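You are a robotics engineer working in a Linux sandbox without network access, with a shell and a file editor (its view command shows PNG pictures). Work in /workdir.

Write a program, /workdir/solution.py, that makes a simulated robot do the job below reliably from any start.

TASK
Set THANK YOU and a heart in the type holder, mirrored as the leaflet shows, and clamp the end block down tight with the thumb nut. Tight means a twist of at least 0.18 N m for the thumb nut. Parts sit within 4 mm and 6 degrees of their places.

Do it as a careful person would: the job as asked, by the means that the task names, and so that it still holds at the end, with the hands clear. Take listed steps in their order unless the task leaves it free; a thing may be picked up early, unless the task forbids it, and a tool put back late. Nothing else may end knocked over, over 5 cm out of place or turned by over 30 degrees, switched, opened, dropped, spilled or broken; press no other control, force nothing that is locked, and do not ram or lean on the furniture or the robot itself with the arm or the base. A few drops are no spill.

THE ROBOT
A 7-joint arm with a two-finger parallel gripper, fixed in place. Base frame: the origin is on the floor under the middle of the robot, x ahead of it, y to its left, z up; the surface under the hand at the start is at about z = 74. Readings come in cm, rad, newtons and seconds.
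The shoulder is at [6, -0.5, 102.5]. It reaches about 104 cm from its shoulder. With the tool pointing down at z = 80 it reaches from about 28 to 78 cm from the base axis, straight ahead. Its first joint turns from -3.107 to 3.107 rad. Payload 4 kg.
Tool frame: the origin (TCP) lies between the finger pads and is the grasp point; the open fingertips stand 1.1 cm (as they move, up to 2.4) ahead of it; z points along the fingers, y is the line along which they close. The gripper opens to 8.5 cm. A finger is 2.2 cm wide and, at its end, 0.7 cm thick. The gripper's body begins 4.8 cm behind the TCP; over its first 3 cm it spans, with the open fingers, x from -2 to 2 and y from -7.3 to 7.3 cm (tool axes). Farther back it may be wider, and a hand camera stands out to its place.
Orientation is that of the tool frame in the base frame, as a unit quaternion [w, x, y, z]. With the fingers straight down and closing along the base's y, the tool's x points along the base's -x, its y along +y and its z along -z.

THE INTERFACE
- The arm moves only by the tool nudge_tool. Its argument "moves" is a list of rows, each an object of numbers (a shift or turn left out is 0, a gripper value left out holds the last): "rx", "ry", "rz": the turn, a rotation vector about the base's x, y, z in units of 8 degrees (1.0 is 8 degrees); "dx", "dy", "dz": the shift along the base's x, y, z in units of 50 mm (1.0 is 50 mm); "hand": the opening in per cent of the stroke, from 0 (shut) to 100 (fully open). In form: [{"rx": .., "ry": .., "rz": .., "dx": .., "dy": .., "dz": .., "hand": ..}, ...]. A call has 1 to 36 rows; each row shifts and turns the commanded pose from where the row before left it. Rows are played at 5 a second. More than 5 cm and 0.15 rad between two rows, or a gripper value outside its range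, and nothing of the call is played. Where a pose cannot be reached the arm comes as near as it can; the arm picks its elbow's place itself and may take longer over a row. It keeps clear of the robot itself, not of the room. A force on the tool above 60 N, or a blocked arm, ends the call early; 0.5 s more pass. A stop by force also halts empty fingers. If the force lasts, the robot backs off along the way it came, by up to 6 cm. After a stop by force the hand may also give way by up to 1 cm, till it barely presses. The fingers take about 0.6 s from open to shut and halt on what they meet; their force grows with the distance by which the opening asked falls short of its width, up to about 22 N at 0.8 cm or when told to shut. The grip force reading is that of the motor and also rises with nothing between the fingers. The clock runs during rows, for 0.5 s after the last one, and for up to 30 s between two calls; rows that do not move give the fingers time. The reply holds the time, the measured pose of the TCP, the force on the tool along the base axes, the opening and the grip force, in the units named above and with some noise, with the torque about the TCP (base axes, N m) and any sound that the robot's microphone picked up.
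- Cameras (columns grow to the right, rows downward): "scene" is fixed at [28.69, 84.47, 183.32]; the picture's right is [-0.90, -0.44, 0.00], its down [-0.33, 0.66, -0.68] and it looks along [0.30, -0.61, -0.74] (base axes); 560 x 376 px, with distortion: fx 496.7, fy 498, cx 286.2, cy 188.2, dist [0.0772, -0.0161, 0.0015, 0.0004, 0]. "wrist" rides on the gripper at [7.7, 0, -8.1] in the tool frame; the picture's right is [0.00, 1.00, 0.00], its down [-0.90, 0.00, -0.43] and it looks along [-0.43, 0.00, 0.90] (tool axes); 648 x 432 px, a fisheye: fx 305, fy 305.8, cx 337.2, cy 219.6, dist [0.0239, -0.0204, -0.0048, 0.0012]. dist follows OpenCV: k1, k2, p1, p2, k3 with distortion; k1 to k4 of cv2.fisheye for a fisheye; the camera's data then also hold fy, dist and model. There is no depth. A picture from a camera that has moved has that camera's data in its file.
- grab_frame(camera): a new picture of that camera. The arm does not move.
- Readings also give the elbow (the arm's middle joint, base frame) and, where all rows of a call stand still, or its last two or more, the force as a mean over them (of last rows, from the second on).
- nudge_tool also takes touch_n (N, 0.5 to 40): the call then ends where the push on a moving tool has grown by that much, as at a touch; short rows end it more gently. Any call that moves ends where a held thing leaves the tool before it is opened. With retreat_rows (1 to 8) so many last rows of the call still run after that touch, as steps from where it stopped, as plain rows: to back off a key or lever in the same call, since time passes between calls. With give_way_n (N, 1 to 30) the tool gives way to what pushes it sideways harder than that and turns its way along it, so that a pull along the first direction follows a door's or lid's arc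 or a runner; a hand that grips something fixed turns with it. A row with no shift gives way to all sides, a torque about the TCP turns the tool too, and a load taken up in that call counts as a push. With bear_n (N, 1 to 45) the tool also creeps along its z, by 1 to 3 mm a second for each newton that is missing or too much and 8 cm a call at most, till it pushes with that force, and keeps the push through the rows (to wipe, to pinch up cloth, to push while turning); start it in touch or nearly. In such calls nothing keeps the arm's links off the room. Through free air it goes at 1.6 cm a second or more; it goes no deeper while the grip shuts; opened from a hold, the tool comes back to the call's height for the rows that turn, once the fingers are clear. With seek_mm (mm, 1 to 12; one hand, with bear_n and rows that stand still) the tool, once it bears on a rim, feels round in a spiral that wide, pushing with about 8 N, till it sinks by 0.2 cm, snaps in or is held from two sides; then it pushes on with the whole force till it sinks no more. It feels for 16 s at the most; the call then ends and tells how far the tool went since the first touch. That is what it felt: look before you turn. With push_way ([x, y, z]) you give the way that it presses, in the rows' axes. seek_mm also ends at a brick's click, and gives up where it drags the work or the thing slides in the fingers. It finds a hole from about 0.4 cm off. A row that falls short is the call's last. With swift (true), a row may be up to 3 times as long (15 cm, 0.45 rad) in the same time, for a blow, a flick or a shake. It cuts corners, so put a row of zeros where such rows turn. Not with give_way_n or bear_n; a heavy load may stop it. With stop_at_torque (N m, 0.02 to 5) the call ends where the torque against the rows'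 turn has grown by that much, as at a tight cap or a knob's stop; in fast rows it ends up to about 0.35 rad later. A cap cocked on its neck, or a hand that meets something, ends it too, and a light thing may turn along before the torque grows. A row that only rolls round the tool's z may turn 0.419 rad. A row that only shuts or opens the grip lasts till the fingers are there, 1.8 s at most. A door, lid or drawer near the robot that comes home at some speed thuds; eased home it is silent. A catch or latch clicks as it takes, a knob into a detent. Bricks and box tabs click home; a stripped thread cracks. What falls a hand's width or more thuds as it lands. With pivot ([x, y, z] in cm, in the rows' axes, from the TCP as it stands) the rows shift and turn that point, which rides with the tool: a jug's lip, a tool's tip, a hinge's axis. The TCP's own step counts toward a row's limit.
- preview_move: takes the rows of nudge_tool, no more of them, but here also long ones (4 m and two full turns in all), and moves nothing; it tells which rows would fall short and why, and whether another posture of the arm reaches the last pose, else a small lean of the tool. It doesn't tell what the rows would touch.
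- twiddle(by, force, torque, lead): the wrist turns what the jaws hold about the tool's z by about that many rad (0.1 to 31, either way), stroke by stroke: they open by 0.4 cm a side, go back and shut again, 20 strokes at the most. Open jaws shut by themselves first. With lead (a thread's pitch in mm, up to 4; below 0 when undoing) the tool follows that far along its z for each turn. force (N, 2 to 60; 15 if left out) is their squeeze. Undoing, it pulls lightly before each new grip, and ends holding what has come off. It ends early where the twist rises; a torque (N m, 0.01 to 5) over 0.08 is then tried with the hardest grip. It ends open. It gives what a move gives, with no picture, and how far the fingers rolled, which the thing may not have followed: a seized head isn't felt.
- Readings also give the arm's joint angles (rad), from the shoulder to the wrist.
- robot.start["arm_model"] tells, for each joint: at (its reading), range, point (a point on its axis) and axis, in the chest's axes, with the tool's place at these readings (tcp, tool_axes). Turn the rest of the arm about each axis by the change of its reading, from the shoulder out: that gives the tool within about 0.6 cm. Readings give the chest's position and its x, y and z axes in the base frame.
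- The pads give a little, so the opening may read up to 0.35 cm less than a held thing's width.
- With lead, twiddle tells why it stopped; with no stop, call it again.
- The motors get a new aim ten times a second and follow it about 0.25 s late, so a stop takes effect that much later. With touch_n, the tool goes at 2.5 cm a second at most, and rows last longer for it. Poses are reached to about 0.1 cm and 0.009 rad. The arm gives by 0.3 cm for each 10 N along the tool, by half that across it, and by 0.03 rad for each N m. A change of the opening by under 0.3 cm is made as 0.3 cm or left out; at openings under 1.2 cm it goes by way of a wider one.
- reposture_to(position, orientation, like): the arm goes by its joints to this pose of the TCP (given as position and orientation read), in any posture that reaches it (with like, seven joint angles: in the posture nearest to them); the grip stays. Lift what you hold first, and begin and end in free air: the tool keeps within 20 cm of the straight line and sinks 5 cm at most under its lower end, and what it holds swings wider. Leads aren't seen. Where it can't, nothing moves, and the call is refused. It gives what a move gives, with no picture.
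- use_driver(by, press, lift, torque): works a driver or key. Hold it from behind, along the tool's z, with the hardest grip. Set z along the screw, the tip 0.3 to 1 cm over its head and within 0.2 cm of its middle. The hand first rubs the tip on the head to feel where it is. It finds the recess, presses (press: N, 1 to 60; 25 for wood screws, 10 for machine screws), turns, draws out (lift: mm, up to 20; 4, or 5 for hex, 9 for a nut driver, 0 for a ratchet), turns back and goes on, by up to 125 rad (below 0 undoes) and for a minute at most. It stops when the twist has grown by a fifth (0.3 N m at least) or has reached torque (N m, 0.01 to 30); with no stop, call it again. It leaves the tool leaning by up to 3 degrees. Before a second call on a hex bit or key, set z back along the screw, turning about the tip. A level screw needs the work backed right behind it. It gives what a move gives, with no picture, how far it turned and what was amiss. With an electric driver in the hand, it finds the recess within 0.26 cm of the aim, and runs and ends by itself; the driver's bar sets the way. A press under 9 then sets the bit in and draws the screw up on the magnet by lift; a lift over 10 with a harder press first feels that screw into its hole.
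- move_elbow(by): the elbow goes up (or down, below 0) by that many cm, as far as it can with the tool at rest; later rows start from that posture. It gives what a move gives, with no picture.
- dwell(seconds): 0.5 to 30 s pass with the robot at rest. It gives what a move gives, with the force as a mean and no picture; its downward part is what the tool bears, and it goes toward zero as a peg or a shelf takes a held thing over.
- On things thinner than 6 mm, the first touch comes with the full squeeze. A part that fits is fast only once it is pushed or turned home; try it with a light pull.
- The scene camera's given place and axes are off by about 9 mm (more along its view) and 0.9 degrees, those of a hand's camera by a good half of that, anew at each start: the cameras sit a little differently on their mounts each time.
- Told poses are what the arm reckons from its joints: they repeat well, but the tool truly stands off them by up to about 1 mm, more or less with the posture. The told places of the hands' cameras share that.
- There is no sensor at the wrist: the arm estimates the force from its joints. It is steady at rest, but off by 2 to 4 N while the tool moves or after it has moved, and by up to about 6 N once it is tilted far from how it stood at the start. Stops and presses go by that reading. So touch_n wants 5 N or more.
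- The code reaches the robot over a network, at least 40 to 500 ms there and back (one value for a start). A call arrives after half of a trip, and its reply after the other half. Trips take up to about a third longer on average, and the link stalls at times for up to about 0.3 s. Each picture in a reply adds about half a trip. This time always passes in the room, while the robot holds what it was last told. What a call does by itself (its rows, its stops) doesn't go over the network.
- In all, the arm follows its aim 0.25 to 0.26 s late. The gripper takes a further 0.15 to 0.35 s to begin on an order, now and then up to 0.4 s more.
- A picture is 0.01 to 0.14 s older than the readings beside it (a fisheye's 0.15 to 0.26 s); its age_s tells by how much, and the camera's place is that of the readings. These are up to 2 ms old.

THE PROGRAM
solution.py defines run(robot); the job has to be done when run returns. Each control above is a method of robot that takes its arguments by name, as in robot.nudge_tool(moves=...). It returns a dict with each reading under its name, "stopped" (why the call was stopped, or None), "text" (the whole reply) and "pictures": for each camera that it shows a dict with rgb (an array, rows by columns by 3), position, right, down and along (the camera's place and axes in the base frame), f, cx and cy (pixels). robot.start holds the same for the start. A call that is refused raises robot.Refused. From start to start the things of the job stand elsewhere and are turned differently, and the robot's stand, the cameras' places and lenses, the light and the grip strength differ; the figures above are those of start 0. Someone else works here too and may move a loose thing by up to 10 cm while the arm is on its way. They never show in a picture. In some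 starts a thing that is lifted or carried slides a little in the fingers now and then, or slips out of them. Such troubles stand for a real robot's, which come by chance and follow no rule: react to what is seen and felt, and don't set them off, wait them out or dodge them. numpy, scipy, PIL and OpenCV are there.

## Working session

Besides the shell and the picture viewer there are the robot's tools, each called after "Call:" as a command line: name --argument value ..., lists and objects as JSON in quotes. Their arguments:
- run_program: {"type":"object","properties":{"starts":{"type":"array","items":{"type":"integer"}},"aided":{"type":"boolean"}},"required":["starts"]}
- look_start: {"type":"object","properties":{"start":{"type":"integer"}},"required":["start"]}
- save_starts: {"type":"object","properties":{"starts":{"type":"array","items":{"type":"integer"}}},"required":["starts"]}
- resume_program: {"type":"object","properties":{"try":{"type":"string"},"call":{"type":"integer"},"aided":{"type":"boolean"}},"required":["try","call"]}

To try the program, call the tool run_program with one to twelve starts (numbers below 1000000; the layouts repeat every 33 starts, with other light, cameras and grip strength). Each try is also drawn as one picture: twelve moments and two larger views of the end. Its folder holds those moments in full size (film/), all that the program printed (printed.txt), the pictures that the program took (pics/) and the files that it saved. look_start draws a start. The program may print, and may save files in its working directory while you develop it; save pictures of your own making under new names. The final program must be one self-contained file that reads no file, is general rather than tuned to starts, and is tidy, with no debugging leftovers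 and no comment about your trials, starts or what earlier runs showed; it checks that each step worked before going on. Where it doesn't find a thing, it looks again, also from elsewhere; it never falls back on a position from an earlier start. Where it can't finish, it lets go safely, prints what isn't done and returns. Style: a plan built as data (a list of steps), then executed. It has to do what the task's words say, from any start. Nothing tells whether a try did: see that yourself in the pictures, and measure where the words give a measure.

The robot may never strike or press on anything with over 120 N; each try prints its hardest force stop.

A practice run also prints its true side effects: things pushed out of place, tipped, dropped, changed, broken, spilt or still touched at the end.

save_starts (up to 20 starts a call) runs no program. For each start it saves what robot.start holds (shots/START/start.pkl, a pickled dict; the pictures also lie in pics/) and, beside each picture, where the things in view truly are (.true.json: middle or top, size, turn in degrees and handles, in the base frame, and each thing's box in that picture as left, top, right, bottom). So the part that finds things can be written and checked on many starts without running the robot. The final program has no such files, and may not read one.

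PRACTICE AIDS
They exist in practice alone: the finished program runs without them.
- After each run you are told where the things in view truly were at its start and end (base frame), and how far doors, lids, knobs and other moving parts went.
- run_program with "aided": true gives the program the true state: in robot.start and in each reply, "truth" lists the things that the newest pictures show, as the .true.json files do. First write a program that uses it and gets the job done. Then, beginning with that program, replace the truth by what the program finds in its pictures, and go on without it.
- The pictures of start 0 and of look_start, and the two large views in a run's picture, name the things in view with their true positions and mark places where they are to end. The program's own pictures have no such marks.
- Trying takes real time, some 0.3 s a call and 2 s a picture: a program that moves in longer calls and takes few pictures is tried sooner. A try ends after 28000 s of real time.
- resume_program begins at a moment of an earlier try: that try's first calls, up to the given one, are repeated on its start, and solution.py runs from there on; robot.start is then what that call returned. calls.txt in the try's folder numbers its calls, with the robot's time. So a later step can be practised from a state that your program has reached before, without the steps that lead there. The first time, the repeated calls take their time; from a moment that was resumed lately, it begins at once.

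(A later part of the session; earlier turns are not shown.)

```bash
cd /workdir && cat src/d_vision.py
```

```text
# -------------------------------------------------------------------------------------- vision

def table_tint(rgb):
    """The colour of the table, which fills most of a picture taken from high up."""
    colour = np.median(rgb[20:240:3, 150:520:3].reshape(-1, 3), axis=0)
    return colour / colour.mean()


class View:
    """One picture of the wrist camera, with its colours sorted into classes."""

    def __init__(self, picture, mount, tint, hand):
        self.focal = np.array([picture["f"], picture["fy"]])
        self.middle, self.lens = np.array([picture["cx"], picture["cy"]]), np.array(picture["dist"])
        axes = np.transpose([picture[key] for key in ("right", "down", "along")])
        self.told = frame(picture["position"], Rotation.from_matrix(axes).as_matrix())
        self.hand = hand
        self.remount(mount)
        self.sort_colours(picture["rgb"] / tint)

    def remount(self, mount):
        """Corrects the camera's told place by a shift and a turn in its own axes."""
        true = self.told @ frame(mount[:3], Rotation.from_rotvec(mount[3:6], degrees=True).as_matrix())
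        self.eye, self.axes = true[:3, 3], true[:3, :3]

    def sort_colours(self, rgb):
        rgb = cv2.GaussianBlur(rgb.astype(np.float32), (0, 0), 0.7)
        sample = rgb[10:250:4, 60:600:4].reshape(-1, 3)
        grey = np.ptp(sample, axis=1) < 0.15 * sample.max(1)
        rgb /= np.percentile(sample[grey] if grey.sum() > 100 else sample, 65)
        red, green, blue = np.log(rgb + 0.06).transpose(2, 0, 1)
        light, warm, yellow = rgb.mean(2), red - blue, 2 * green - red - blue
        brass = ramp(yellow, 0.06, 0.26) * ramp(warm, 0.25, 0.5)
        glare = ramp(light, 0.7, 1) * ramp(yellow, 0.02, 0.08) * ramp(warm, 0.04, 0.12)
        shade = light / cv2.blur(cv2.morphologyEx(light, cv2.MORPH_CLOSE, np.ones((81, 81))), (41, 41)).clip(0.75, 1.1)
        self.classes = np.dstack([brass,
                                  np.maximum(brass * ramp(light, 0.25, 0.45), glare),
                                  ramp(shade, 0.72, 0.48) * ramp(abs(warm), 0.6, 0.35),
                                  ramp(shade, 0.24, 0.12),
                                  ramp(shade, 0.4, 0.65),
                                  ramp(-yellow, 0.4, 0.7) * ramp(warm, 0.4, 0.7),
                                  ramp(warm, 0.18, 0.36) * ramp(abs(yellow + 0.05), 0.35, 0.2)])
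        self.light = light
        self.channels = np.dstack([np.sqrt(rgb / 3), 0.15 * brass]).astype(np.float32)
        rows, columns = np.indices(light.shape)
        self.lit = np.hypot(columns - self.middle[0], rows - self.middle[1]) < 1.04 * self.focal[0]
        self.lit[:3], self.lit[-3:], self.lit[:, :3], self.lit[:, -3:] = False, False, False, False

    def project(self, points):
        local = (points - self.eye) @ self.axes
        radius = np.hypot(local[..., 0], local[..., 1]) + 1e-9
        angle = np.minimum(np.arctan2(radius, local[..., 2]), 1.4)
        bent = angle * np.polyval([*self.lens[::-1], 1], angle ** 2)
        return local[..., :2] * (bent / radius)[..., None] * self.focal + self.middle

    def read(self, image, pixels):
        """An image's values at the nearest pixels."""
        column, row = np.moveaxis(np.rint(pixels).astype(int), -1, 0)
        return image[row.clip(0, image.shape[0] - 1), column.clip(0, image.shape[1] - 1)]

    def sample(self, image, pixels):
        """An image's interpolated values at a two-dimensional array of pixels."""
        return cv2.remap(image.astype(np.float32, copy=False), pixels.astype(np.float32), None, cv2.INTER_LINEAR)

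    def uncovered(self, things=()):
        """The pixels that show neither the hand nor one of the things."""
        mask = np.zeros(self.lit.shape, np.uint8)
        for boxes, margin in [(self.hand, 0.3)] + [(thing.boxes(), 0.1) for thing in things]:
            for corners in boxes.grown(margin).corners():
                points = np.concatenate([corners[:, None] * share + corners * (1 - share) for share in (0.25, 0.5)])
                points = points.reshape(-1, 3)
                points = points[unit(points - self.eye) @ self.axes[:, 2] > 0.2]
                if len(points):
                    cv2.fillConvexPoly(mask, cv2.convexHull(np.rint(self.project(points)).astype(np.int32)), 1)
        return self.lit & (mask == 0)


def find_edges(thing, pose, view, blockers, span):
    """Looks for a thing's visible edges up to span pixels beside where the pose puts them.

    Gives the edges' rows, their normals in the picture, their offsets along these, and their strengths.
    """
    edges, points = thing.edges, apply(pose, thing.edges[:, :3])
    sight = unit(view.eye - points) @ pose[:3, :3]
    first, second = (edges[:, 6:9] * sight).sum(1), (edges[:, 9:12] * sight).sum(1)
    pixels = view.project(points)
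    along = view.project(apply(pose, edges[:, :3] + 0.02 * edges[:, 3:6])) - pixels
    seen = np.where(edges[:, 12] == CONTOUR, first * second < 0, np.maximum(first, second) > 0.15)
    seen &= view.read(view.lit, pixels) & (abs((edges[:, 3:6] * sight).sum(1)) < 0.96)
    seen &= Boxes.joined([view.hand, blockers.grown(-0.1)]).first_hit(view.eye, points) > 0.99
    normals = unit(along[seen, ::-1] * [1, -1])
    if not seen.any():
        return edges[seen], normals, np.zeros(0), np.zeros(0)
    steps = np.arange(-span - 1, span + 1.1, 0.5)
    profiles = view.sample(view.channels, pixels[seen, None] + steps[:, None] * normals[:, None])
    slopes = profiles[:, 2:] - profiles[:, :-2]
    slopes = np.where(edges[seen, 12:] == GLYPH, slopes[..., :3].sum(2).clip(0) / 3 ** 0.5,
                      np.linalg.norm(slopes, axis=2))
    before, here, after = slopes[:, :-2], slopes[:, 1:-1], slopes[:, 2:]
    merit = np.where((here >= before) & (here > after), here, 0) * np.exp(-(steps[2:-2] / span) ** 2)
    best = np.arange(len(merit)), merit.argmax(1)
    between = (before - after)[best] / np.minimum((before - 2 * here + after)[best], -1e-9) / 4
    strength = np.where(merit[best] > 0, ramp(here[best], 0.006, 0.04), 0)
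    return edges[seen], normals, steps[2:-2][best[1]] + between.clip(-0.5, 0.5), strength


def fit_edges(thing, start, views, blockers, spread, axes=np.eye(3), spans=(6, 4, 3, 2, 2)):
    """Moves a thing from the start pose till its edges lie on those in the pictures.

    spread tells how far it may be off, along and round the axes. Gives the pose and the share of edges found.
    """
    def moved(change):
        change = change * spread
        spin = Rotation.from_rotvec(axes @ change[3:], degrees=True).as_matrix()
        return frame(start[:3, 3] + axes @ change[:3], spin @ start[:3, :3])

    change, support = np.zeros(6), 0.0
    for span in spans:
        poses = [moved(change)] + [moved(change + 0.01 * step) for step in np.eye(6)]
        slopes, offsets, strengths = [], [], []
        for view in views:
            edges, normals, offset, strength = find_edges(thing, poses[0], view, blockers, span)
            across = np.array([(view.project(apply(pose, edges[:, :3])) * normals).sum(1) for pose in poses])
            slopes.append((across[1:] - across[0]).T / 0.01)
            offsets.append(offset)
            strengths.append(strength)
        slopes, offsets, strengths = map(np.concatenate, (slopes, offsets, strengths))
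        if len(offsets) < 15:
            return start, 0.0
        step = np.zeros(6)
        for _ in range(5):
            weights = 0.4 * strengths / (1 + ((offsets - slopes @ step) / (0.3 * span)) ** 2)
            step = np.linalg.solve(slopes.T * weights @ slopes + np.eye(6), slopes.T @ (weights * offsets) - change)
        change = change + step
        support = np.mean(ramp(strengths, 0, 0.5) * ramp(abs(offsets - slopes @ step), 1.5, 0.7))
    return moved(change), support


class Evidence:
    """What some views show of a part's colours, where neither the hand nor another part explains it.

    A part whose place is about known may stand in front of the others.
    """

    def __init__(self, part, views, others, scene, in_front=False):
        self.part, self.views, self.scene, self.maps = part, views, scene, []
        self.random = np.random.default_rng(len(views))
        for view in views:
            own = view.classes[..., :DARK].max(2) if part.colour == BRASS else view.classes[..., DARK]
            free = view.uncovered(others)
            shown = view.uncovered() if in_front else free
            self.maps.append(np.dstack([(2 * view.classes[..., :RED] - 1) * shown[..., None], own * free, shown]))

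    def likeness(self, poses):
        """For each pose: 1 if the part's colours fill its outline and end there, down to -1 if they are absent."""
        skin, edges = self.part.skin, self.part.edges[self.part.edges[:, 12] != GLYPH][::3]
        halo = edges[:, :3] + 0.3 * unit(edges[:, 6:9] + edges[:, 9:12])
        turns, centres = poses[:, :3, :3], poses[:, :3, 3]
        points = np.vstack([skin[:, :3], halo]) @ turns.transpose(0, 2, 1) + centres[:, None]
        total, shown = 0, 0
        for view, image in zip(self.views, self.maps):
            sight = np.einsum("pi,pij->pj", unit(view.eye - centres), turns)
            area = (sight @ skin[:, 3:6].T).clip(0) * skin[:, 6]
            area /= area.sum(1, keepdims=True)
            rim = (sight @ edges[:, 6:9].T) * (sight @ edges[:, 9:12].T) < 0
            values = view.read(image, view.project(points))
            total += (area * values[:, np.arange(len(skin)), skin[:, 7].astype(int)]).sum(1)
            total -= (rim * values[:, len(skin):, -2]).sum(1) / rim.sum(1).clip(1)
            shown += (area * values[:, :len(skin), -1]).sum(1)
        return total / np.maximum(shown, 0.6 * len(self.views))

    def spots(self, grid, step, count):
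        """The points of a level grid where the views agree best on a patch of the part's size and colour."""
        votes = sum(view.read(image[..., -2:], view.project(grid)) for view, image in zip(self.views, self.maps))
        agreed = (votes[..., 0] / np.maximum(votes[..., 1], min(2, len(self.views)))).astype(np.float32) ** 2
        blob = cv2.GaussianBlur(agreed, (0, 0), 0.6 / step) - 1.5 * cv2.GaussianBlur(agreed, (0, 0), 3 / step)
        peaks = np.argwhere((blob == cv2.dilate(blob, np.ones((round(3 / step),) * 2))) & (blob > 0.05))
        return [grid[tuple(peak)] for peak in sorted(peaks, key=lambda peak: -blob[tuple(peak)])[:count]]

    def climb(self, poses, scales, keep, settle, level):
        """Improves the best poses by random trials of shrinking size; gives the best ones first."""
        poses = settle(poses, level)
        poses = poses[np.argsort(-self.likeness(poses))[:keep]]
        for scale in scales:
            trials = np.repeat(poses[:, None], 16, 1)
            spins = self.random.normal(0, 0.6 * scale, (len(poses) * 15, 3)) * (UP if level else 1)
            trials[:, 1:, :3, :3] = Rotation.from_rotvec(spins).as_matrix().reshape(-1, 15, 3, 3) @ poses[:, None, :3, :3]
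            trials[:, 1:, :3, 3] += self.random.normal(0, scale, (len(poses), 15, 3))
            trials = settle(trials.reshape(-1, 4, 4), level)
            poses = trials[self.likeness(trials).reshape(-1, 16).argmax(1) + 16 * np.arange(len(poses))]
        return poses[np.argsort(-self.likeness(poses))]

    def best_pose(self, spot):
        """The part's pose near a spot, flat on any of its faces or leaning, and a score up to 2 for it."""
        ground = self.scene.grown([-0.15, -0.15, 0]).heights(plane_grid(frame(spot), 6, 6, 0.1))

        def settle(poses, level):
            points = self.part.edges[::3, :3] @ poses[:, :3, :3].transpose(0, 2, 1) + poses[:, None, :3, 3]
            column, row = np.rint(60 + (points - spot)[..., :2] * [10, -10]).astype(int).clip(0, 120).transpose(2, 0, 1)
            rise = (ground[row, column] - points[..., 2]).max(1)
            poses[:, 2, 3] += rise if level else (rise - 0.1).clip(0)
            return poses

        def scatter(attitudes):
            poses = np.tile(np.eye(4), (len(attitudes), 1, 1))
            poses[:, :3, :3] = turn("z", self.random.uniform(0, 360, (len(poses), 1))) @ attitudes
            poses[:, :3, 3] = spot + self.random.normal(0, 0.6, (len(poses), 3))
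            return poses

        def refit(pose, spread, bonus):
            pose, support = fit_edges(self.part, pose, self.views, self.scene, spread, spans=(5, 3, 2, 2))
            return self.likeness(pose[None])[0] + support + bonus, pose

        results = []
        for face in turn("xy", [(0, 0), (90, 0), (-90, 0), (0, 90), (0, -90), (180, 0)]):
            best = self.climb(scatter(np.tile(face, (400, 1, 1))), (0.3, 0.2, 0.12), 6, settle, True)[0]
            for spin in (0, 90, 180, 270):
                start = frame(best[:3, 3], turn("z", spin) @ best[:3, :3])
                start = self.climb(start[None], (0.15, 0.1, 0.06), 1, settle, True)[0]
                results.append(refit(start, [0.3, 0.3, 0, 0, 0, 10], 0.08))
        poses = self.climb(scatter(Rotation.random(1500, self.random).as_matrix()), (0.3, 0.3, 0.2, 0.2, 0.12), 24,
                           settle, False)
        poses = np.array([pose @ frame(axes=quarter) for pose in poses[:3] for quarter in QUARTER_TURNS])
        for pose in self.climb(poses, (0.15, 0.1, 0.1, 0.06, 0.06), 24, settle, False)[:8]:
            results.append(refit(pose, [0.3, 0.3, 0.3, 10, 10, 10], 0))
        score, pose = max(results, key=lambda result: result[0])
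        up = pose[:3, :3] @ pose[2, :3].round()
        if np.linalg.norm(up - UP) < 0.1:
            pose = frame(pose[:3, 3], Rotation.align_vectors([UP], [up])[0].as_matrix() @ pose[:3, :3])
        return score, pose


def read_type(view, top):
    """Reads the glyphs that stand upright in the frame top, at its height: name -> (middle, score)."""
    step = 0.06
    grid = plane_grid(top, 15, 9, step)
    pixels = view.project(grid)
    picture = view.sample(view.light, pixels)
    free = view.read(view.uncovered(), pixels) & (unit(view.eye - grid)[..., 2] > 0.65)
    golden = cv2.blur(view.sample(view.classes[..., GOLD], pixels), (25, 25)) > 0.08
    usable, maps = cv2.erode((free * 1).astype(np.uint8), np.ones((33, 33))) & golden, {}
    for name in GLYPHS:
        face = plane_grid(frame(), step * (WIDTHS[name] / 2 // step), 18 * step, step)
        template = cv2.GaussianBlur(ramp(glyph_depth(name, face), -0.03, 0.03).astype(np.float32), (0, 0), 1.0)
        margins = [(length // 2,) * 2 for length in template.shape]
        maps[name] = np.pad(cv2.matchTemplate(picture, template, cv2.TM_CCOEFF_NORMED), margins) * usable
    found = {}
    while maps:
        name = max(maps, key=lambda key: maps[key].max())
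        scores = maps.pop(name)
        if scores.max() < 0.75:
            break
        found[name] = grid[np.unravel_index(scores.argmax(), scores.shape)], scores.max()
        taken = np.linalg.norm(grid - found[name][0], axis=2) < 1.6
        for other in maps.values():
            other[taken] = 0
    return found


def patches(views, colour, grid, step, size):
    """Level rectangles of one colour that the views agree on, the nearest to the size first, as frames."""
    votes = np.zeros(grid.shape[:2] + (2,))
    for view in views:
        free = view.uncovered()
        votes += view.read(np.dstack([view.classes[..., colour] * free, free]), view.project(grid))
    mask = (votes[..., 0] > 0.5 * np.maximum(votes[..., 1], 1)).astype(np.uint8)
    mask = cv2.morphologyEx(mask, cv2.MORPH_CLOSE, np.ones((1 + 2 * round(min(size) / 8 / step),) * 2))
    found = []
    for contour in cv2.findContours(mask, cv2.RETR_EXTERNAL, cv2.CHAIN_APPROX_NONE)[0]:
        points = grid[contour[:, 0, 1], contour[:, 0, 0]]
        middle, sides, yaw = cv2.minAreaRect(points[:, :2].astype(np.float32))
        if (sides[0] > sides[1]) != (size[0] > size[1]):
            sides, yaw = sides[::-1], yaw + 90
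        misfit = abs(np.log((np.array(sides) + step) / size)).sum()
        if misfit < 1.0:
            found.append((misfit, frame([*middle, points[0, 2]], turn("z", yaw))))
    return [pose for _, pose in sorted(found, key=lambda entry: entry[0])]


def channel_yaw(views, stop):
    """The holder's yaw: the way from the red stop in which the views show the sharpest parallel lines."""
    strip = plane_grid(frame([-11, 0, 0]), 8, 3.6, 0.1)[:, ::4]

    def sharpness(yaw):
        grid, total = apply(frame(stop, turn("z", yaw)), strip), 0
        for view, mask in zip(views, masks):
            pixels = view.project(grid)
            free = view.read(mask, pixels)
            steps = np.diff(view.sample(view.light, pixels), axis=0).clip(-0.04, 0.04) * (free[1:] & free[:-1])
            total += abs(steps.sum(1)).sum()
        return total

    masks = [view.uncovered() for view in views]
    rough = max(np.arange(0, 360, 1.0), key=sharpness)
    return max(rough + np.arange(-1, 1.01, 0.1), key=sharpness)


def adjust_mount(sightings, mount, height):
    """The camera's mount, and the height of the glyphs, that best explain (view, name, pixel) sightings.

    The sightings also carry a first guess of each glyph's place. Gives the places too, and the misfit in pixels.
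    """
    places = {name: place[:2] for _, name, _, place in sightings}
    names, views = list(places), list(dict.fromkeys(view for view, *_ in sightings))
    groups = [(view, [names.index(s[1]) for s in sightings if s[0] is view],
               np.array([s[2] for s in sightings if s[0] is view])) for view in views]

    def misfit(values):
        points = np.c_[values[7:].reshape(-1, 2), np.full(len(names), values[6])]
        errors = []
        for view, indices, pixels in groups:
            view.remount(values)
            errors.append((view.project(points[indices]) - pixels).ravel())
        return np.concatenate(errors + [0.3 * values[:6], [values[6] - height]])

    result = least_squares(misfit, np.r_[mount, height, np.ravel(list(places.values()))], loss="soft_l1", f_scale=0.5)
    error = np.median(abs(misfit(result.x)))
    return result.x[:6], result.x[6], dict(zip(names, result.x[7:].reshape(-1, 2))), error
```

```bash
cd /workdir && cat src/e_arm.py src/f_plan.py
```

```text
# ----------------------------------------------------------------------------------------- arm

class Arm:
    """Moves the hand through hand poses, and keeps the pose that it was last told."""

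    def __init__(self, robot):
        self.robot, self.reading = robot, robot.start
        self.pose = hand_pose(self.frame)
        self.gripped = None     # the width of what it holds
        self.astray = False     # whether it has fallen short of a pose since it last took its home posture

    @property
    def frame(self):
        axes = Rotation.from_quat(np.roll(self.reading["orientation"], -1)).as_matrix()
        return frame(self.reading["position"] + TCP_TO_TIP * axes[:, 2], axes)

    @property
    def opening(self):
        return self.reading["width"]

    def rows(self, path, step, spin):
        """Rows of about step cm and spin degrees through the hand poses of a path, kept within reach."""
        poses = [self.pose] + [drawn_in(pose) for pose in spaced([self.pose, *path], step, spin)[1:]]
        tools = [hand_frame(pose) @ frame(-TCP_TO_TIP * UP) for pose in spaced(poses, 1.3 * step, 1.02 * spin)]
        rows = []
        for before, after in zip(tools, tools[1:]):
            turned = Rotation.from_matrix(after[:3, :3] @ before[:3, :3].T).as_rotvec(degrees=True)
            values = np.r_[(after - before)[:3, 3] / 5, turned / 8]
            rows.append(dict(zip(("dx", "dy", "dz", "rx", "ry", "rz"), values.tolist())))
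        return rows

    def play(self, rows, **options):
        """Plays rows till one is stopped; says whether the hand got to their end. Notices a lost part."""
        for first in range(0, len(rows), 36):
            self.reading = self.robot.nudge_tool(moves=rows[first:first + 36], **options)
            if self.reading["stopped"]:
                break
        arrived = not self.reading["stopped"]
        if arrived and (np.linalg.norm(self.frame[:3, 3] - self.pose[:3]) > 1.0
                        or angle_between(self.frame, hand_frame(self.pose)) > 5):
            arrived, self.astray = False, True
        if not arrived:
            self.pose = hand_pose(self.frame)
        if self.gripped and self.opening < self.gripped - 0.4:
            self.gripped = None
            raise Missed("a part left the fingers")
        return arrived

    def feel(self, path, step, settle=False, **options):
        """Follows a path that may end early, as at a touch; says whether it went all the way.

        Rows are relative, so small errors add up; after settling, later rows count from the measured pose.
        """
        rows = self.rows(path, step, 8) + [{"dx": 0.0}] * settle
        self.pose = drawn_in(path[-1])
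        arrived = self.play(rows, **options)
        if settle:
            self.pose = hand_pose(self.frame)
        return arrived

    def move(self, path, step=3.5, **options):
        if not self.feel(path, step, **options):
            raise Missed(self.reading["stopped"] or "the arm fell short of a pose")

    def move_exactly(self, pose, step):
        """Goes to a pose and makes up for what the arm misses it by."""
        self.move([pose], step, settle=True)
        if np.linalg.norm(self.pose[:2] - pose[:2]) > 0.03:
            self.move([pose], step)

    def lower(self, height):
        """Brings the fingertips slowly down to a height, or to a touch."""
        self.feel([lifted(self.pose, height - self.pose[2])], 0.12, touch_n=6)

    def slide(self, place, way):
        """Moves the fingertips slowly along a way till they are abreast of a place, or to a touch."""
        for _ in range(3):
            rest = (place - self.frame[:3, 3]) @ way
            if abs(rest) < 0.05 or not self.feel([self.pose + np.r_[rest * way, 0, 0, 0]], 0.08, touch_n=7):
                break

    def can_follow(self, path):
        try:
            return "would fall short" not in self.robot.preview_move(moves=self.rows(path, 20, 20)[:36])["text"]
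        except self.robot.Refused:
            return False

    def open(self, width):
        self.gripped = None
        if abs(self.opening - width) > 0.25:
            self.play([{"hand": min(100.0, 100 * width / STROKE)}])

    def grip(self, width):
        """Shuts the fingers; says whether they met something of that width."""
        self.play([{"hand": 0.0}])
        if abs(self.opening - width) < 0.35:
            self.gripped = self.opening
        return self.gripped is not None

    def go_home(self):
        """Takes the posture that all the work starts from: elbow up, hand down, last joint mid-range."""
        home = np.array([54, 8, TABLE_GUESS + 22, -90, 0, 0], float)
        tool = hand_frame(home) @ frame(-TCP_TO_TIP * UP)
        if self.pose[2] < home[2] - 1:
            self.feel([lifted(self.pose, home[2] - self.pose[2])], 3.0)
        self.astray = False
        try:
            self.reading = self.robot.reposture_to(
                position=tool[:3, 3].tolist(), like=[0.1, 0.6, 0, 1.3, 0, 1.3, 1.57],
                orientation=np.roll(Rotation.from_matrix(tool[:3, :3]).as_quat(), 1).tolist())
            self.pose = hand_pose(self.frame)
        except self.robot.Refused:
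            self.feel(route(self.pose, home)[1:], 3.0)


class Turner:
    """Turns the thumb nut, with the fingertips passing over a point of the stud's axis.

    Angles count from the middle of a stroke. Where the stud is far off, the hand leans and the strokes are short.
    """
    OPEN = 2 * NUT_RADIUS + 1.0

    def __init__(self, arm, point):
        self.arm, self.point, self.turned = arm, point, 0.0
        for self.lean, self.half in itertools.product(range(0, 41, 2), (75, 45, 30)):
            if all(within_reach(self.pose_at(angle)) for angle in (-self.half, 0, self.half)):
                return
        raise Failed("the stud is out of reach")

    def pose_at(self, angle):
        """A leaning hand takes the nut near the low corners of its pads."""
        pose = np.r_[self.point, heading(self.point - SHOULDER) - 180 + angle, 0, self.lean]
        pose[:2] += hand_frame(pose)[:2, 0] * min(self.lean / 25, 0.5)
        return lifted(pose, 1.1 * np.sin(np.radians(self.lean)))

    @property
    def angle(self):
        return self.arm.pose[3] - self.pose_at(0)[3]

    def swing(self, end, **options):
        """Turns the hand to an angle; says whether it got there with what it held."""
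        start, holding = self.angle, self.arm.gripped
        angles = np.linspace(start, end, 2 + int(abs(end - start) / 7.5))[1:]
        try:
            return self.arm.feel([self.pose_at(angle) for angle in angles], 1.0, **options)
        except Missed:
            return False
        finally:
            self.turned += max(start - self.angle, 3) if holding else 0

    def grip_at(self, angle):
        self.swing(angle)
        self.arm.move_exactly(self.pose_at(angle), 1.0)
        if not self.arm.grip(2 * NUT_RADIUS):
            raise Failed("the thumb nut isn't on the stud")

    def stroke(self):
        """One stroke; says whether the nut ran freely."""
        self.grip_at(self.half)
        free = self.swing(-self.half, stop_at_torque=1.5 * TIGHT)
        self.arm.open(self.OPEN)
        return free

    def strain(self):
        """Turns on in short steps till the nut takes the twist aimed at; gives the greatest twist that it took.

        Torque readings scatter and have an offset: four make one measure, and the same steps with open fingers
        give the zero. A weak grip slips first, and the twist then rises and falls with the knurls.
        """
        steps, idle, twists, peak = np.arange(15, -19, -3), [], [], 0.0
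        self.swing(18)
        for angle in steps:
            self.swing(angle)
            idle.append(self.arm.reading["wrist_torque"][2])
        self.grip_at(18)
        for angle in steps:
            if peak > TWIST_AIM or not self.swing(angle):
                break
            twists.append(self.arm.reading["wrist_torque"][2] - np.mean(idle))
            peak = max(peak, sum(twists[-4:]) / 4)
        self.arm.open(self.OPEN)
        return peak

# -------------------------------------------------------------------------------- grasp planning

TILTS = np.arange(-30, 61, 7.5)
OFFSETS = np.array([(along, 0, deep) for along in np.arange(-1.0, 1.01, 0.1) for deep in np.arange(-0.5, 1.11, 0.1)])
FINGER_PLAY = 1.2       # how much wider than a part the fingers open


@dataclass
class Transfer:
    """One way to move a part: how it sits in the hand, and the pose it is to be put down in."""
    hold: np.ndarray
    width: float
    target: np.ndarray
    into_holder: bool


def grip_lines(part):
    """The directions that the fingers can close along, each with the part's width there and a cost."""
    axes = part.pose[:3, :3]
    if part.name != NUT:
        lines = [(sign * axes[:, i], 2 * part.solid.halves[0, i], 3.0 * (i == 2)) for i in range(3) for sign in (1, -1)]
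    elif abs(axes[2, 2]) > 0.99:
        lines = [(axes @ (x, y, 0), 2 * NUT_RADIUS, 0) for x, y in oval(1, 1, count=12)]
    else:
        lines = [(sign * line, width, cost) for sign in (1, -1) for line, width, cost in (
            (unit(np.cross(axes[:, 2], UP)), 2 * NUT_RADIUS, 0), (axes[:, 2], NUT_HEIGHT, 3.0))]
    return [line for line in lines if abs(line[0][2]) < 0.75]


def pad_cover(part, hand):
    """For each offset of the fingertips from the part's middle: the share of the part between the pads."""
    shares = np.linspace(-0.9, 0.9, 7)
    points = np.array(list(itertools.product(shares, repeat=3))) * part.size / 2
    if part.name == NUT:
        points = np.linspace(BOSS_HEIGHT - NUT_HEIGHT / 2, NUT_HEIGHT / 2, 25)[:, None] * UP
    x, _, z = (points @ part.pose[:3, :3].T @ hand[:3, :3]).T
    return (ramp(abs(x - OFFSETS[:, :1]), 1.2, 0.9) * ramp(z - OFFSETS[:, 2:], 0.15, -0.15)).mean(1)


def resting(part, axes, spot):
    """The part's pose with these axes, standing on a spot."""
    return frame(spot - UP * part.solid.at(frame(axes=axes)).corners()[..., 2].min(), axes)


def ways_to_put(part, hold, goal, spot):
    """(cost, part's pose, into the holder) for a part that sits so in the hand.

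    It can go straight to its goal, or onto a free spot of the table, as upright as may be, for a new grip.
    """
    for symmetry in part.symmetries:
        target = goal @ frame(axes=symmetry)
        hand = target[:3, :3] @ hold[:3, :3].T
        if abs(hand[2, 1]) < 0.05 and TILTS[0] - 4 < heading((-hand[2, 2], hand[2, 0])) < 46:
            yield 0.6 * (1 + hand[:, 0] @ goal[:3, 0]), target, True
    outward = unit((spot - SHOULDER) * [1, 1, 0])
    for up in np.vstack([np.eye(3), -np.eye(3)]):
        x, y, z = hold[:3, :3] @ up
        flips = 1 - max(up @ symmetry[:, 2] for symmetry in part.symmetries)
        if abs(y) > 0.05 or not TILTS[0] - 4 < heading((-z, x)) < TILTS[-1] + 4:
            continue
        for turned in range(60, 301, 30):
            axes = turn("ZY", [heading(outward) - turned, heading((-z, x))]) @ DOWN @ hold[:3, :3]
            yield 14 + 12 * flips + 3 * abs(axes[:, 2] @ outward), resting(part, axes, spot), False


def transfers(part, goal, spot, scene, overhang):
    """Yields the ways to move a part toward its goal, the best first."""
    def fit_fingers(hands, width):
        sweep = hand_boxes(width + FINGER_PLAY, width - 0.3)
        room = np.min([sweep.at(hand).clearance(scene, OFFSETS @ hand[:3, :3].T) for hand in hands], axis=0)
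        cover = pad_cover(part, hands[0])
        costs = (np.interp(cover, (0, 0.12, 0.3, 1), (40, 6, 2.1, 0)) + np.interp(room, (-1, -0.1, 0.15), (200, 10, 0))
                 + 0.5 * abs(OFFSETS[:, 0]))
        return costs.min(), frame(OFFSETS[costs.argmin()])

    queue, order = [], itertools.count()
    for line, width, line_cost in grip_lines(part):
        for tilt in TILTS:
            angles = heading(line) - 90, np.degrees(np.arcsin(line[2])), tilt
            pick = hand_frame(np.r_[part.boxes().centres[0], angles])
            if not within_reach(hand_pose(pick)):
                continue
            hold = np.linalg.inv(pick) @ part.pose
            pick_cost = line_cost + 0.03 * (abs(tilt) + abs(angles[1])) + overhang(pick)
            for cost, target, into_holder in ways_to_put(part, hold, goal, spot):
                poses = hand_pose(pick), hand_pose(target @ np.linalg.inv(hold))
                if within_reach(poses[1]):
                    cost += pick_cost + 0.03 * abs(poses[1][5]) + 0.004 * abs(poses[1][3] - poses[0][3])
                    cost += ramp(np.linalg.norm(shoulder_to_wrist(poses[1])), REACH[1] - 3, REACH[1])
                    heapq.heappush(queue, (cost, next(order), False, Transfer(hold, width, target, into_holder)))
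    while queue and queue[0][0] < 80:
        cost, _, fitted, transfer = heapq.heappop(queue)
        if fitted:
            yield transfer
            continue
        hands = [pose @ np.linalg.inv(transfer.hold) for pose in (part.pose, transfer.target)]
        extra, offset = fit_fingers(hands, transfer.width)
        transfer.hold = np.linalg.inv(offset) @ transfer.hold
        heapq.heappush(queue, (cost + extra + overhang(hands[1]), next(order), True, transfer))
```

```bash
cd /workdir && cat src/b_geo.py src/c_shapes.py; cat /tmp/t16.py; cat dev/tail.py; cat build.sh
```

```text
# ------------------------------------------------------------------------------------ geometry

UP = np.array([0.0, 0.0, 1.0])
DOWN = np.diag([-1.0, 1.0, -1.0])
QUARTER_TURNS = Rotation.create_group("O").as_matrix().round()


def turn(axes, angles):
    return Rotation.from_euler(axes, angles, degrees=True).as_matrix()


def frame(origin=(0, 0, 0), axes=np.eye(3)):
    result = np.eye(4)
    result[:3, :3], result[:3, 3] = axes, origin
    return result


def apply(pose, points):
    return np.asarray(points, float) @ pose[:3, :3].T + pose[:3, 3]


def unit(vectors):
    return vectors / (np.linalg.norm(vectors, axis=-1, keepdims=True) + 1e-9)


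def ramp(values, low, high):
    return np.clip((values - low) / (high - low), 0, 1)


def angle_between(a, b):
    return np.degrees(np.arccos(np.clip((np.trace(a[:3, :3].T @ b[:3, :3]) - 1) / 2, -1, 1)))


def heading(vector):
    return np.degrees(np.arctan2(vector[1], vector[0]))


def lifted(pose, height):
    """A hand pose moved straight up."""
    return pose + np.array([0, 0, height, 0, 0, 0])


def plane_grid(pose, half_x, half_y, step):
    """Points of a frame's xy plane, laid out like a picture taken from above."""
    x, y = np.meshgrid(np.arange(-half_x, half_x + step / 2, step), np.arange(half_y, -half_y - step / 2, -step))
    return apply(pose, np.dstack([x, y, 0 * x]))


class Boxes:
    """A set of oriented boxes."""

    def __init__(self, centres, axes, halves):
        self.centres, self.axes, self.halves = centres, axes, halves

    @classmethod
    def spanning(cls, *spans):
        spans = np.array(spans, float).reshape(-1, 3, 2)
        return cls(spans.mean(2), np.tile(np.eye(3), (len(spans), 1, 1)), np.ptp(spans, axis=2) / 2)

    @classmethod
    def joined(cls, sets):
        return cls(*(np.concatenate([getattr(s, key) for s in sets]) for key in ("centres", "axes", "halves")))

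    def at(self, pose):
        return Boxes(apply(pose, self.centres), pose[:3, :3] @ self.axes, self.halves)

    def corners(self):
        signs = np.array(list(itertools.product((-1, 1), repeat=3)))
        return self.centres[:, None] + np.einsum("bij,bcj->bci", self.axes, self.halves[:, None] * signs)

    def grown(self, margin):
        return Boxes(self.centres, self.axes, self.halves + margin)

    def first_hit(self, starts, ends):
        """For lines from the starts to the ends: the share of the way at which they meet a box, else 1."""
        start = np.einsum("bpi,bij->bpj", np.atleast_2d(starts) - self.centres[:, None], self.axes)
        way = np.einsum("pi,bij->bpj", ends - starts, self.axes) + 1e-9
        near, far = (-self.halves[:, None] - start) / way, (self.halves[:, None] - start) / way
        enter, leave = np.minimum(near, far).max(2), np.maximum(near, far).min(2)
        return np.where((enter < leave) & (leave > 0), enter, 1).min(0, initial=1)

    def heights(self, points):
        """How high the boxes reach over some points."""
        feet = points.reshape(-1, 3) * [1, 1, 0]
        return 200 * (1 - self.first_hit(feet + 200 * UP, feet)).reshape(points.shape[:-1])

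    def clearance(self, other, shifts=((0, 0, 0),)):
        """The least gap to the other boxes (below 0 where they overlap), for each shift of these."""
        mine, theirs = np.broadcast_arrays(self.axes.transpose(0, 2, 1)[:, None], other.axes.transpose(0, 2, 1))
        crossed = np.cross(mine[:, :, :, None], theirs[:, :, None]).reshape(*mine.shape[:2], 9, 3)
        crossed = np.where(np.linalg.norm(crossed, axis=3, keepdims=True) < 1e-3, mine[:, :, :1], crossed)
        lines = unit(np.concatenate([mine, theirs, crossed], 2))
        extent = (np.einsum("abli,ai->abl", abs(np.einsum("ablk,abik->abli", lines, mine)), self.halves)
                  + np.einsum("abli,bi->abl", abs(np.einsum("ablk,abik->abli", lines, theirs)), other.halves))
        apart = np.einsum("ablk,abk->abl", lines, other.centres - self.centres[:, None])
        return (abs(apart[..., None] - lines @ np.transpose(shifts)) - extent[..., None]).max(2).min((0, 1))


def hand_frame(pose):
    return frame(pose[:3], turn("ZXY", pose[3:]) @ DOWN)


def hand_pose(hand):
    """The hand pose of a frame, with the yaw on the side that the last joint can turn through."""
    yaw, roll, tilt = Rotation.from_matrix(hand[:3, :3] @ DOWN).as_euler("ZXY", degrees=True)
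    outward = heading(hand[:3, 3] - SHOULDER)
    return np.array([*hand[:3, 3], outward - (outward - yaw) % 360, roll, tilt])


def gripper_boxes(opening, closing_to=None):
    """The gripper in the hand's frame; with closing_to, the room that the fingers sweep as well."""
    inner, outer = (opening if closing_to is None else closing_to) / 2, opening / 2
    side = [((-1.1, 1.1), (inner, outer + 0.7), (-3.8, 0)),
            ((-1.4, 1.4), (outer, outer + 1.6), (-6.2, -2.2)),
            ((-1.9, 1.9), (outer, min(outer + 4.6, 7.3)), (-10.2, -5.4))]
    other_side = [(x, (-y[1], -y[0]), z) for x, y, z in side]
    return Boxes.spanning(*side, *other_side, ((-2.0, 2.0), (-4, 4), (-10.2, -7.2)))


def hand_boxes(opening, closing_to=None):
    """The gripper with the wrist and the camera behind it."""
    behind = Boxes.spanning(((-4.6, 4.6), (-4.6, 4.6), (-WRIST_TO_TIP, -10.2)), ((4.6, 10), (-2.5, 2.5), (-15, -9.5)))
    return Boxes.joined([gripper_boxes(opening, closing_to), behind])


def shoulder_to_wrist(pose):
    return pose[:3] - WRIST_TO_TIP * hand_frame(pose)[:3, 2] - SHOULDER


def within_reach(pose, farthest=REACH[1]):
    """Whether the arm, elbow up, holds the hand pose with room to spare in its joints."""
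    to_wrist = shoulder_to_wrist(pose)
    distance, way = np.linalg.norm(to_wrist), unit(to_wrist)
    if not REACH[0] < distance < farthest or not 25 < (heading(pose[:3] - SHOULDER) - pose[3]) % 360 < 335:
        return False
    along = (distance ** 2 + UPPER_ARM ** 2 - FOREARM ** 2) / (2 * distance)
    elbow = along * way + np.sqrt(UPPER_ARM ** 2 - along ** 2) * unit(UP - way[2] * way)
    return -0.38 < unit(to_wrist - elbow) @ hand_frame(pose)[:3, 2] < 0.92


def drawn_in(pose):
    """The hand pose, drawn level toward the shoulder if it lies beyond the arm's reach."""
    to_wrist = shoulder_to_wrist(pose)
    excess = np.linalg.norm(to_wrist[:2]) - np.sqrt(FULL_REACH ** 2 - to_wrist[2] ** 2)
    return pose - np.r_[max(0, excess) * unit(to_wrist[:2]), 0, 0, 0, 0]


def spaced(path, step, spin):
    """Hand poses along a path, at most step cm and spin degrees apart."""
    poses = [path[0]]
    for pose in path[1:]:
        change = pose - poses[-1]
        count = max(1, int(np.ceil(max(np.linalg.norm(change[:3]) / step, abs(change[3:]).sum() / spin))))
        poses.extend(np.linspace(poses[-1], pose, count + 1)[1:])
    return poses


def route(start, end):
    """A path between two hand poses: straight if the joints allow it, else with the hand upright on the way."""
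    if all(within_reach(drawn_in(pose), FULL_REACH + 0.1) for pose in spaced([start, end], 3, 10)[1:-1]):
        return [start, end]
    return [start, np.r_[start[:4], 0, 0], np.r_[end[:4], 0, 0], end]

# -------------------------------------------------------------------------------------- shapes

BRASS, GOLD, DARK, BLACK, PALE, RED, WOOD = range(7)    # colour classes
CREASE, CONTOUR, GLYPH = range(3)                       # kinds of edge


def oval(a, b, start=0, end=360, count=24, y=0):
    angles = np.radians(np.linspace(start, end, count, endpoint=abs(end - start) < 360))
    return list(zip(a * np.cos(angles), y + b * np.sin(angles)))


def mirrored(half):
    return half + [(-x, y) for x, y in reversed(half) if x]


# The type faces as seen from above, in 0.1 mm, with the gold on the left of each outline.
GLYPHS = {
    "T": [mirrored([(18, -85), (18, 55), (62, 55), (62, 85)])],
    "H": [mirrored([(33, -15), (33, -85), (71, -85), (71, 85), (33, 85), (33, 15)])],
    "A": [mirrored([(32, -53), (44, -85), (80, -85), (19, 85)]), [(0, 42), (22, -22), (-22, -22)]],
    "N": [[(-72, -85), (-36, -85), (35, 24), (35, -85), (72, -85), (72, 85), (36, 85), (-35, -24), (-35, 85),
           (-72, 85)]],
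    "K": [[(-69, -85), (-25, -85), (32, -8), (32, -85), (69, -85), (69, 85), (32, 85), (32, 12), (-23, 85),
           (-66, 85), (0, 2)]],
    "Y": [mirrored([(18, -85), (18, -15), (73, 85), (35, 85), (0, 14)])],
    "O": [oval(84, 85), oval(47, 53, 360, 0)],
    "U": [oval(68, 62, 180, 360, 9, -23) + [(68, 85), (31, 85)] + oval(31, 31, 360, 180, 7, -22)
          + [(-31, 85), (-68, 85)]],
    "heart": [mirrored([(0, -83), (16, -60), (50, -30), (78, -2), (92, 26), (89, 52), (72, 74), (45, 82), (18, 72),
                        (0, 46)])],
    "L": [[(-45, -85), (45, -85), (45, 85), (9, 85), (9, -55), (-45, -55)]],
    "E": [[(-50, -85), (50, -85), (50, 85), (-50, 85), (-50, 55), (13, 55), (13, 15), (-43, 15), (-43, -15),
           (13, -15), (13, -55), (-50, -55)]],
    "V": [mirrored([(21, -85), (82, 85), (45, 85), (0, -44)])],
}


def glyph_depth(name, points):
    """How far points of a block's top lie inside its glyph; below 0 outside."""
    mask = cv2.fillPoly(np.zeros((301, 301), np.uint8),
                        [np.round(np.add(loop, 150)).astype(np.int32) for loop in GLYPHS[name]], 1)
    depth = cv2.distanceTransform(mask, cv2.DIST_L2, 5) - cv2.distanceTransform(1 - mask, cv2.DIST_L2, 5)
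    column, row = np.moveaxis(np.round(points[..., :2] * 100 + 150).astype(int), -1, 0)
    return depth[row, column] / 100


class Thing:
    """A rigid thing: its solid, samples of its edges and of its skin, and where it was last seen.

    A row of edges holds a point, the edge's direction, the two faces' normals and the kind of edge.
    A row of skin holds a point, its normal, the area that it stands for and its colour class.
    """

    def __init__(self, name, *spans):
        self.name, self.solid, self.pose = name, Boxes.spanning(*spans), None
        self.edges, self.skin = np.zeros((0, 13)), np.zeros((0, 8))
        self.symmetries = [np.eye(3)]

    def add_edge(self, start, end, normal, other_normal, kind=CREASE, step=0.2):
        way = np.subtract(end, start)
        count = max(1, round(np.linalg.norm(way) / step))
        rows = [[*(start + way * (i + 0.5) / count), *unit(way), *normal, *other_normal, kind] for i in range(count)]
        self.edges = np.vstack([self.edges, rows])

    def add_loop(self, outline, z, kind=CREASE, facing=UP, walled=False, step=0.2):
        for a, b in zip(outline, outline[1:] + outline[:1]):
            wall = unit(np.array([b[1] - a[1], a[0] - b[0], 0])) if walled else facing
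            self.add_edge(np.array([*a, z]), np.array([*b, z]), facing, wall, kind, step)

    def add_prism(self, outline, bottom, top, colour, kind):
        """The edges and the skin of an upright prism round the z axis."""
        corners, rise = np.array([[x, y, bottom] for x, y in outline]), (top - bottom) * UP
        sides = np.roll(corners, -1, 0) - corners
        normals = unit(np.cross(sides, UP))
        for corner, side, normal, before in zip(corners, sides, normals, np.roll(normals, 1, 0)):
            self.add_edge(corner, corner + rise, normal, before, kind)
            shares = (0.5,) if kind == CONTOUR else (0.12, 0.5, 0.88)
            area = np.linalg.norm(side) * rise[2] / (3 * len(shares))
            self.add_skin([corner + side * along + rise * up for along in shares for up in (0.125, 0.5, 0.875)],
                          normal, area, colour)
        for z, facing in ((top, UP), (bottom, -UP)):
            self.add_loop(outline, z, facing=facing, walled=True)
            points = plane_grid(frame(z * UP), 1.4, 1.4, 0.56).reshape(-1, 3)
            inside = (((points[:, None] - corners) * normals).sum(2) < -0.08).all(1)
            self.add_skin(points[inside], facing, 0.56 ** 2, colour)

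    def add_skin(self, points, normal, area, colour):
        self.skin = np.vstack([self.skin, [[*point, *normal, area, colour] for point in points]])

    @property
    def centre(self):
        return self.pose[:3, 3]

    def boxes(self):
        return self.solid.at(self.pose)


def rectangle(xs, ys):
    return [(xs[0], ys[0]), (xs[1], ys[0]), (xs[1], ys[1]), (xs[0], ys[1])]


def make_part(name):
    """A loose part, with its frame in the middle of its body."""
    size = {END: END_SIZE, NUT: (2 * NUT_RADIUS, 2 * NUT_RADIUS, NUT_HEIGHT)}.get(name) or (
        WIDTHS[name], TYPE_DEPTH, TYPE_HEIGHT if name in GLYPHS else SPACE_HEIGHT)
    spans, top = [(-length / 2, length / 2) for length in size], size[2] / 2
    part = Thing(name, [*spans[:2], (-top, top + RELIEF * (name in GLYPHS))])
    part.size, part.colour = np.array(size), BRASS if name in WIDTHS else DARK
    if name == NUT:
        part.add_prism(oval(NUT_RADIUS, NUT_RADIUS), BOSS_HEIGHT - top, top, DARK, CONTOUR)
        part.skin = part.skin[(part.skin[:, 5] > -0.5) | (np.hypot(*part.skin[:, :2].T) > BOSS_RADIUS + 0.3)]
        part.add_loop(oval(BOSS_RADIUS, BOSS_RADIUS), -top, facing=-UP)
        part.add_skin([(x, y, -top) for x, y in oval(0.53, 0.53, count=8)], -UP, 0.3, PALE)
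    else:
        part.add_prism(rectangle(*spans[:2]), -top, top, part.colour, CREASE)
    if name in GLYPHS:
        for loop in GLYPHS[name]:
            part.add_loop([(x / 100, y / 100) for x, y in loop], top + RELIEF, GLYPH, step=0.12)
        part.skin = part.skin[part.skin[:, 5] < 0.5]
        face = plane_grid(frame(top * UP), size[0] / 2 - 0.12, size[1] / 2 - 0.15, 0.07).reshape(-1, 3)
        depth = glyph_depth(name, face)
        for points, colour in ((face[depth > 0.1] + RELIEF * UP, GOLD), (face[depth < -0.19], DARK)):
            part.add_skin(points[np.linspace(0, len(points) - 1, 24).astype(int)], UP, size[0] * size[1] / 48, colour)
    elif name != "space":
        for sign in (1, -1):
            part.add_loop(oval(HOLE_RADIUS[name], HOLE_RADIUS[name], count=16), sign * top, facing=sign * UP)
            part.add_skin([(x, y, sign * top) for x, y in oval(0.13, 0.13, count=5)], sign * UP, 0.3, BLACK)
    spins = 24 if name == NUT else 2 if name in ("H", "N", "O", "space", END) else 1
    flips = (0, 180) if name in ("space", END) else (0,)
    part.symmetries = [turn("zx", [360 * i / spins, flip]) for flip in flips for i in range(spins)]
    return part


def make_holder():
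    plate = ((-22.55, 1.95), (-3.2, 3.2), (0, FLOOR))
    rails = [((-21.15, 0), ys, (FLOOR, RAIL_TOP)) for ys in ((1.33, 2.1), (-2.1, -1.33))]
    stop = ((0, 1.4), (-2.1, 2.1), (FLOOR, 2.5))
    stud = ((STUD_X - 0.25, STUD_X + 0.25), (-0.25, 0.25), (FLOOR, STUD_TOP))
    holder = Thing("type holder", plate, *rails, stop, stud)
    for (xs, ys, zs), bevel in zip((plate, *rails, stop), (0.1, 0.02, 0.02, 0.03)):
        holder.add_loop(rectangle(np.add(xs, (bevel, -bevel)), np.add(ys, (bevel, -bevel))), zs[1], step=0.3)
    return holder


def make_case():
    xs, ys, rim = (-12.5, 12.5), (-6.75, 6.75), (0, 0.9)
    return Thing("type case", (xs, ys, (0, CASE_FLOOR)), (xs, (-6.75, -6.3), rim), (xs, (6.3, 6.75), rim),
                 ((-12.5, -12.05), ys, rim), ((12.05, 12.5), ys, rim))


exec(open('/workdir/dev/lib.py').read())
class R:
    start={'position':[50,0,100],'orientation':[0,0.707,0.707,0],'width':8.5}
def job_of(p):
    J=Job(R()); J.table=p['table']; J.mount=p['mount']; J.tint=p['tint']
    for t in (J.holder,J.case,*J.parts.values()): t.pose=p['poses'][t.name]
    return J
def score(J,part,pose,views):
    sc=J.scene(part); q,s=fit_edges(part,pose,views,sc,[0.3,0.3,0,0,0,5]); return s,Evidence(part,views,[],sc).likeness(q[None])[0],np.linalg.norm(q[:3,3]-pose[:3,3])
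if __name__=='__main__':
  for run in sys.argv[1:]:
    S=shots(run); good=[];bad=[];goodput=[]
    for i,p in enumerate(S):
        tag=p['tag'].split(' ',1)
        if tag[0] not in('pick','place') or p['carried']: continue
        J=job_of(p); part=J.parts[tag[1]]
        if part.pose is None: continue
        v=mkview(p,p['mount'],p['tint'])
        g=score(J,part,part.pose,[v])
        if tag[0]=='place': goodput.append((part.name,g))
        else: good.append((part.name,g))
        if g[0]<0.5: continue
        foot=part.centre-UP*part.size[2]/2
        for nm,ax in (('z90',turn('z',90)),('z180',turn('z',180)),('x90',turn('x',90)),('y90',turn('y',90)),('x180',turn('x',180)),('shift',None)):
            if ax is not None and min(angle_between(ax,s) for s in part.symmetries)<5: continue
            pose=frame([0.9,0.9,0])@part.pose if ax is None else resting(part,part.pose[:3,:3]@ax,foot)
            bad.append((part.name+nm,score(J,part,pose,[v])))
    f=lambda L:' '.join(f"{n}:{s:.2f}/{l:.2f}" for n,(s,l,d) in L)
    print(run,'\n pick',f(sorted(good,key=lambda x:x[1][0])[:5]),'\n put ',f(sorted(goodput,key=lambda x:x[1][0])[:5]),'\n bad ',f(sorted(bad,key=lambda x:-x[1][0]-max(x[1][1],-0.1))[:9]))


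# ---- development wrapper (not part of the final program)
import pickle as _pk, time as _tm, traceback as _tb
_LOG=open('log.txt','w'); _SH=[]; _ST={'truth':{},'tag':'','job':None}
np.set_printoptions(suppress=True,linewidth=200,precision=2)
def _log(*a): print('[%.0f]'%_ST['job'].arm.reading['time'],*a,file=_LOG,flush=True)
def _short(n):
    if n.startswith('letter'): return n.split()[1].upper()
    return {'heart type block':'heart','blank space block':'space'}.get(n,n)
def _tr(n):
    t=_ST['truth'].get(n); return '' if not t else f"TRUE {t['centre']} y{t.get('yaw')} t{t.get('tilt')}"
def _ps(T): return 'None' if T is None else f"{T[:3,3].round(2)} y{heading(T[:,0]):.1f} up{T[2,:3].round(2)}"
class _Rob:
    def __init__(s,r): s._r=r; s.start=r.start; s.Refused=r.Refused; s.n=0
    def __getattr__(s,k):
        f=getattr(s._r,k)
        def g(**kw):
            s.n+=1; r=f(**kw)
            for t in r.get('truth') or []: _ST['truth'][_short(t['name'])]=t
            if k=='grab_frame':
                j=_ST['job']; d=dict(r['pictures']['wrist']); d['jpg']=cv2.imencode('.png',d.pop('rgb'))[1]
                d.update(tag=_ST['tag'],call=s.n,truth=r.get('truth'),reading={a:b for a,b in j.arm.reading.items() if a not in('pictures','text','truth','arm_model')},
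                   mount=j.mount,tint=j.tint,table=j.table,poses={t.name:t.pose for t in (j.holder,j.case,*j.parts.values())},carried=j.carried and (j.carried[0].name,j.carried[1]))
                _SH.append(d)
            elif k=='preview_move':
                if 'would fall short' in r['text'] or not _ST.get('pv'): _log('preview',r['text'][:200].replace('\n',' | ')); _ST['pv']=1
            else:
                snd=[l[:80] for l in r['text'].split('\n') if 'sound' in l or 'heard' in l or 'microphone' in l]
                if r['stopped'] or snd: _log('  call',s.n,'STOP',(r['stopped'] or '')[11:58],r['position'],r['wrist_force'],snd)
            return r
        return g
def _wrap(cls,name,before=None,after=None):
    f=getattr(cls,name)
    def g(self,*a,**k):
        old=_ST['tag']
        if before: before(self,*a)
        try: r=f(self,*a,**k)
        except (Missed,Failed) as e:
            if not getattr(e,'told',0): _log('RAISE',type(e).__name__,e,'in',name); e.told=1
            raise
        finally: _ST['tag']=old
        if after: after(self,r,*a)
        return r
    setattr(cls,name,g)
def _tag(t):
    def b(self,*a): _ST['tag']=t+' '+(getattr(a[0],'name',str(a[0])) if a and not isinstance(a[0],np.ndarray) else '')
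    return b
_fe=fit_edges
def fit_edges(*a,**k):
    r=_fe(*a,**k); _ST['sup']=r[1]; _ST['fit']=r[0]; return r
_lk=Evidence.likeness
def _lk2(self,p):
    r=_lk(self,p); _ST['lk']=r[0]; return r
Evidence.likeness=_lk2
def _b_place(self,n): _ST['tag']='place '+n; _log('PLACE',n,'call',self.arm.robot.n,'shot',len(_SH),'cpu',round(_tm.process_time()))
_wrap(Job,'place',_b_place)
_wrap(Job,'survey_case',_tag('sweep'))
_wrap(Job,'calibrate',_tag('calib'),lambda s,r,*a:_log('calib',r,s.mount,round(s.table,3),'case',_ps(s.case.pose),_tr('type case'),'missing',[n for n in WIDTHS if s.parts[n].pose is None]))
_wrap(Job,'survey_holder',_tag('holder'),lambda s,r:_log('holder',apply(s.holder.pose,[-10.3,0,0]),round(heading(s.holder.pose[:,0]),2),_tr('type holder')))
_wrap(Job,'track',None,lambda s,r,p,v:(not r or not _ST['tag'].startswith('calib')) and _log('  track',p.name,r,'sup %.2f lk %.2f'%(_ST['sup'],_ST.get('lk',0)),_ps(_ST['fit']),_tr(p.name)))
_wrap(Evidence,'best_pose',None,lambda s,r,sp:_log('    cand',s.part.name,np.round(sp,1),'%.2f'%r[0],_ps(r[1])))
_wrap(Job,'spot',None,lambda s,r,p,*a:_log('  spot',p.name,r,_ps(p.pose),_tr(p.name)))
_wrap(Job,'search',lambda s,p,pl:(_tag('search')(s,p),_log('SEARCH',p.name,pl,'call',s.arm.robot.n,'shot',len(_SH))))
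_wrap(Job,'choose',None,lambda s,r,p,m:_log('  choose',hand_pose(p.pose@np.linalg.inv(r.hold)),'->',hand_pose(r.target@np.linalg.inv(r.hold)),r.into_holder,'w',r.width,'hold',r.hold[:3,3]))
_wrap(Job,'pick',_tag('pick')); _wrap(Job,'put',_tag('put')); _wrap(Job,'check',_tag('check')); _wrap(Job,'tighten',lambda s:_log('TIGHTEN call',s.arm.robot.n))
_wrap(Job,'check_hold',lambda s,*a:_ST.update(h=s.carried[1]),lambda s,r,*a:_log('  hold',s.carried[1][:3,3],'d',s.carried[1][:3,3]-_ST['h'][:3,3],'ang %.1f'%angle_between(s.carried[1],_ST['h']),'est',(s.arm.frame@s.carried[1])[:3,3],_tr(s.carried[0].name)))
_wrap(Job,'refit_holder',None,lambda s,r,*a:_log('  holder',apply(s.holder.pose,[-10.3,0,0]),'%.2f'%_ST['sup']))
_wrap(Job,'fit_holder',None,lambda s,r,*a:_log(' fit_holder',r,apply(s.holder.pose,[-10.3,0,0]),round(heading(s.holder.pose[:,0]),2),'%.2f'%_ST['sup'],_tr('type holder')))
_wrap(Job,'release',lambda s,pose,w:_log('  release err',(s.arm.frame@s.carried[1])[:3,3]-pose[:3,3],'goal',pose[:3,3],s.arm.reading['wrist_force'],_tr(s.carried[0].name)))
_wrap(Job,'let_go',lambda s:_log('LET_GO',s.arm.pose,s.arm.opening))
_wrap(Turner,'strain',None,lambda s,r:_log('  strain','%.2f'%r,'turned %.0f'%s.turned,_tr(NUT)))
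_wrap(Turner,'stroke',None,lambda s,r:(not r or s.turned<160) and _log('  stroke',r,'lean',s.lean,s.half,'turned %.0f'%s.turned,_tr(NUT)))
_ji=Job.__init__
def _ji2(self,r): _ji(self,r); _ST['job']=self
Job.__init__=_ji2
_run=run
def run(robot):
    try: _run(_Rob(robot))
    except Exception: _log(_tb.format_exc()); print(_tb.format_exc()[-600:])
    finally:
        _log('END cpu',round(_tm.process_time()),{n:(t['centre'],t.get('yaw'),t.get('tilt')) for n,t in _ST['truth'].items()})
        _pk.dump(_SH,open('shots.pkl','wb'))
#!/bin/bash
cd /workdir; cat src/[a-y]_*.py > /tmp/core.py
if [ "$1" = final ]; then cp /tmp/core.py solution.py; else cat /tmp/core.py dev/tail.py $1 > solution.py; fi
python -m py_compile solution.py && wc -l solution.py
```

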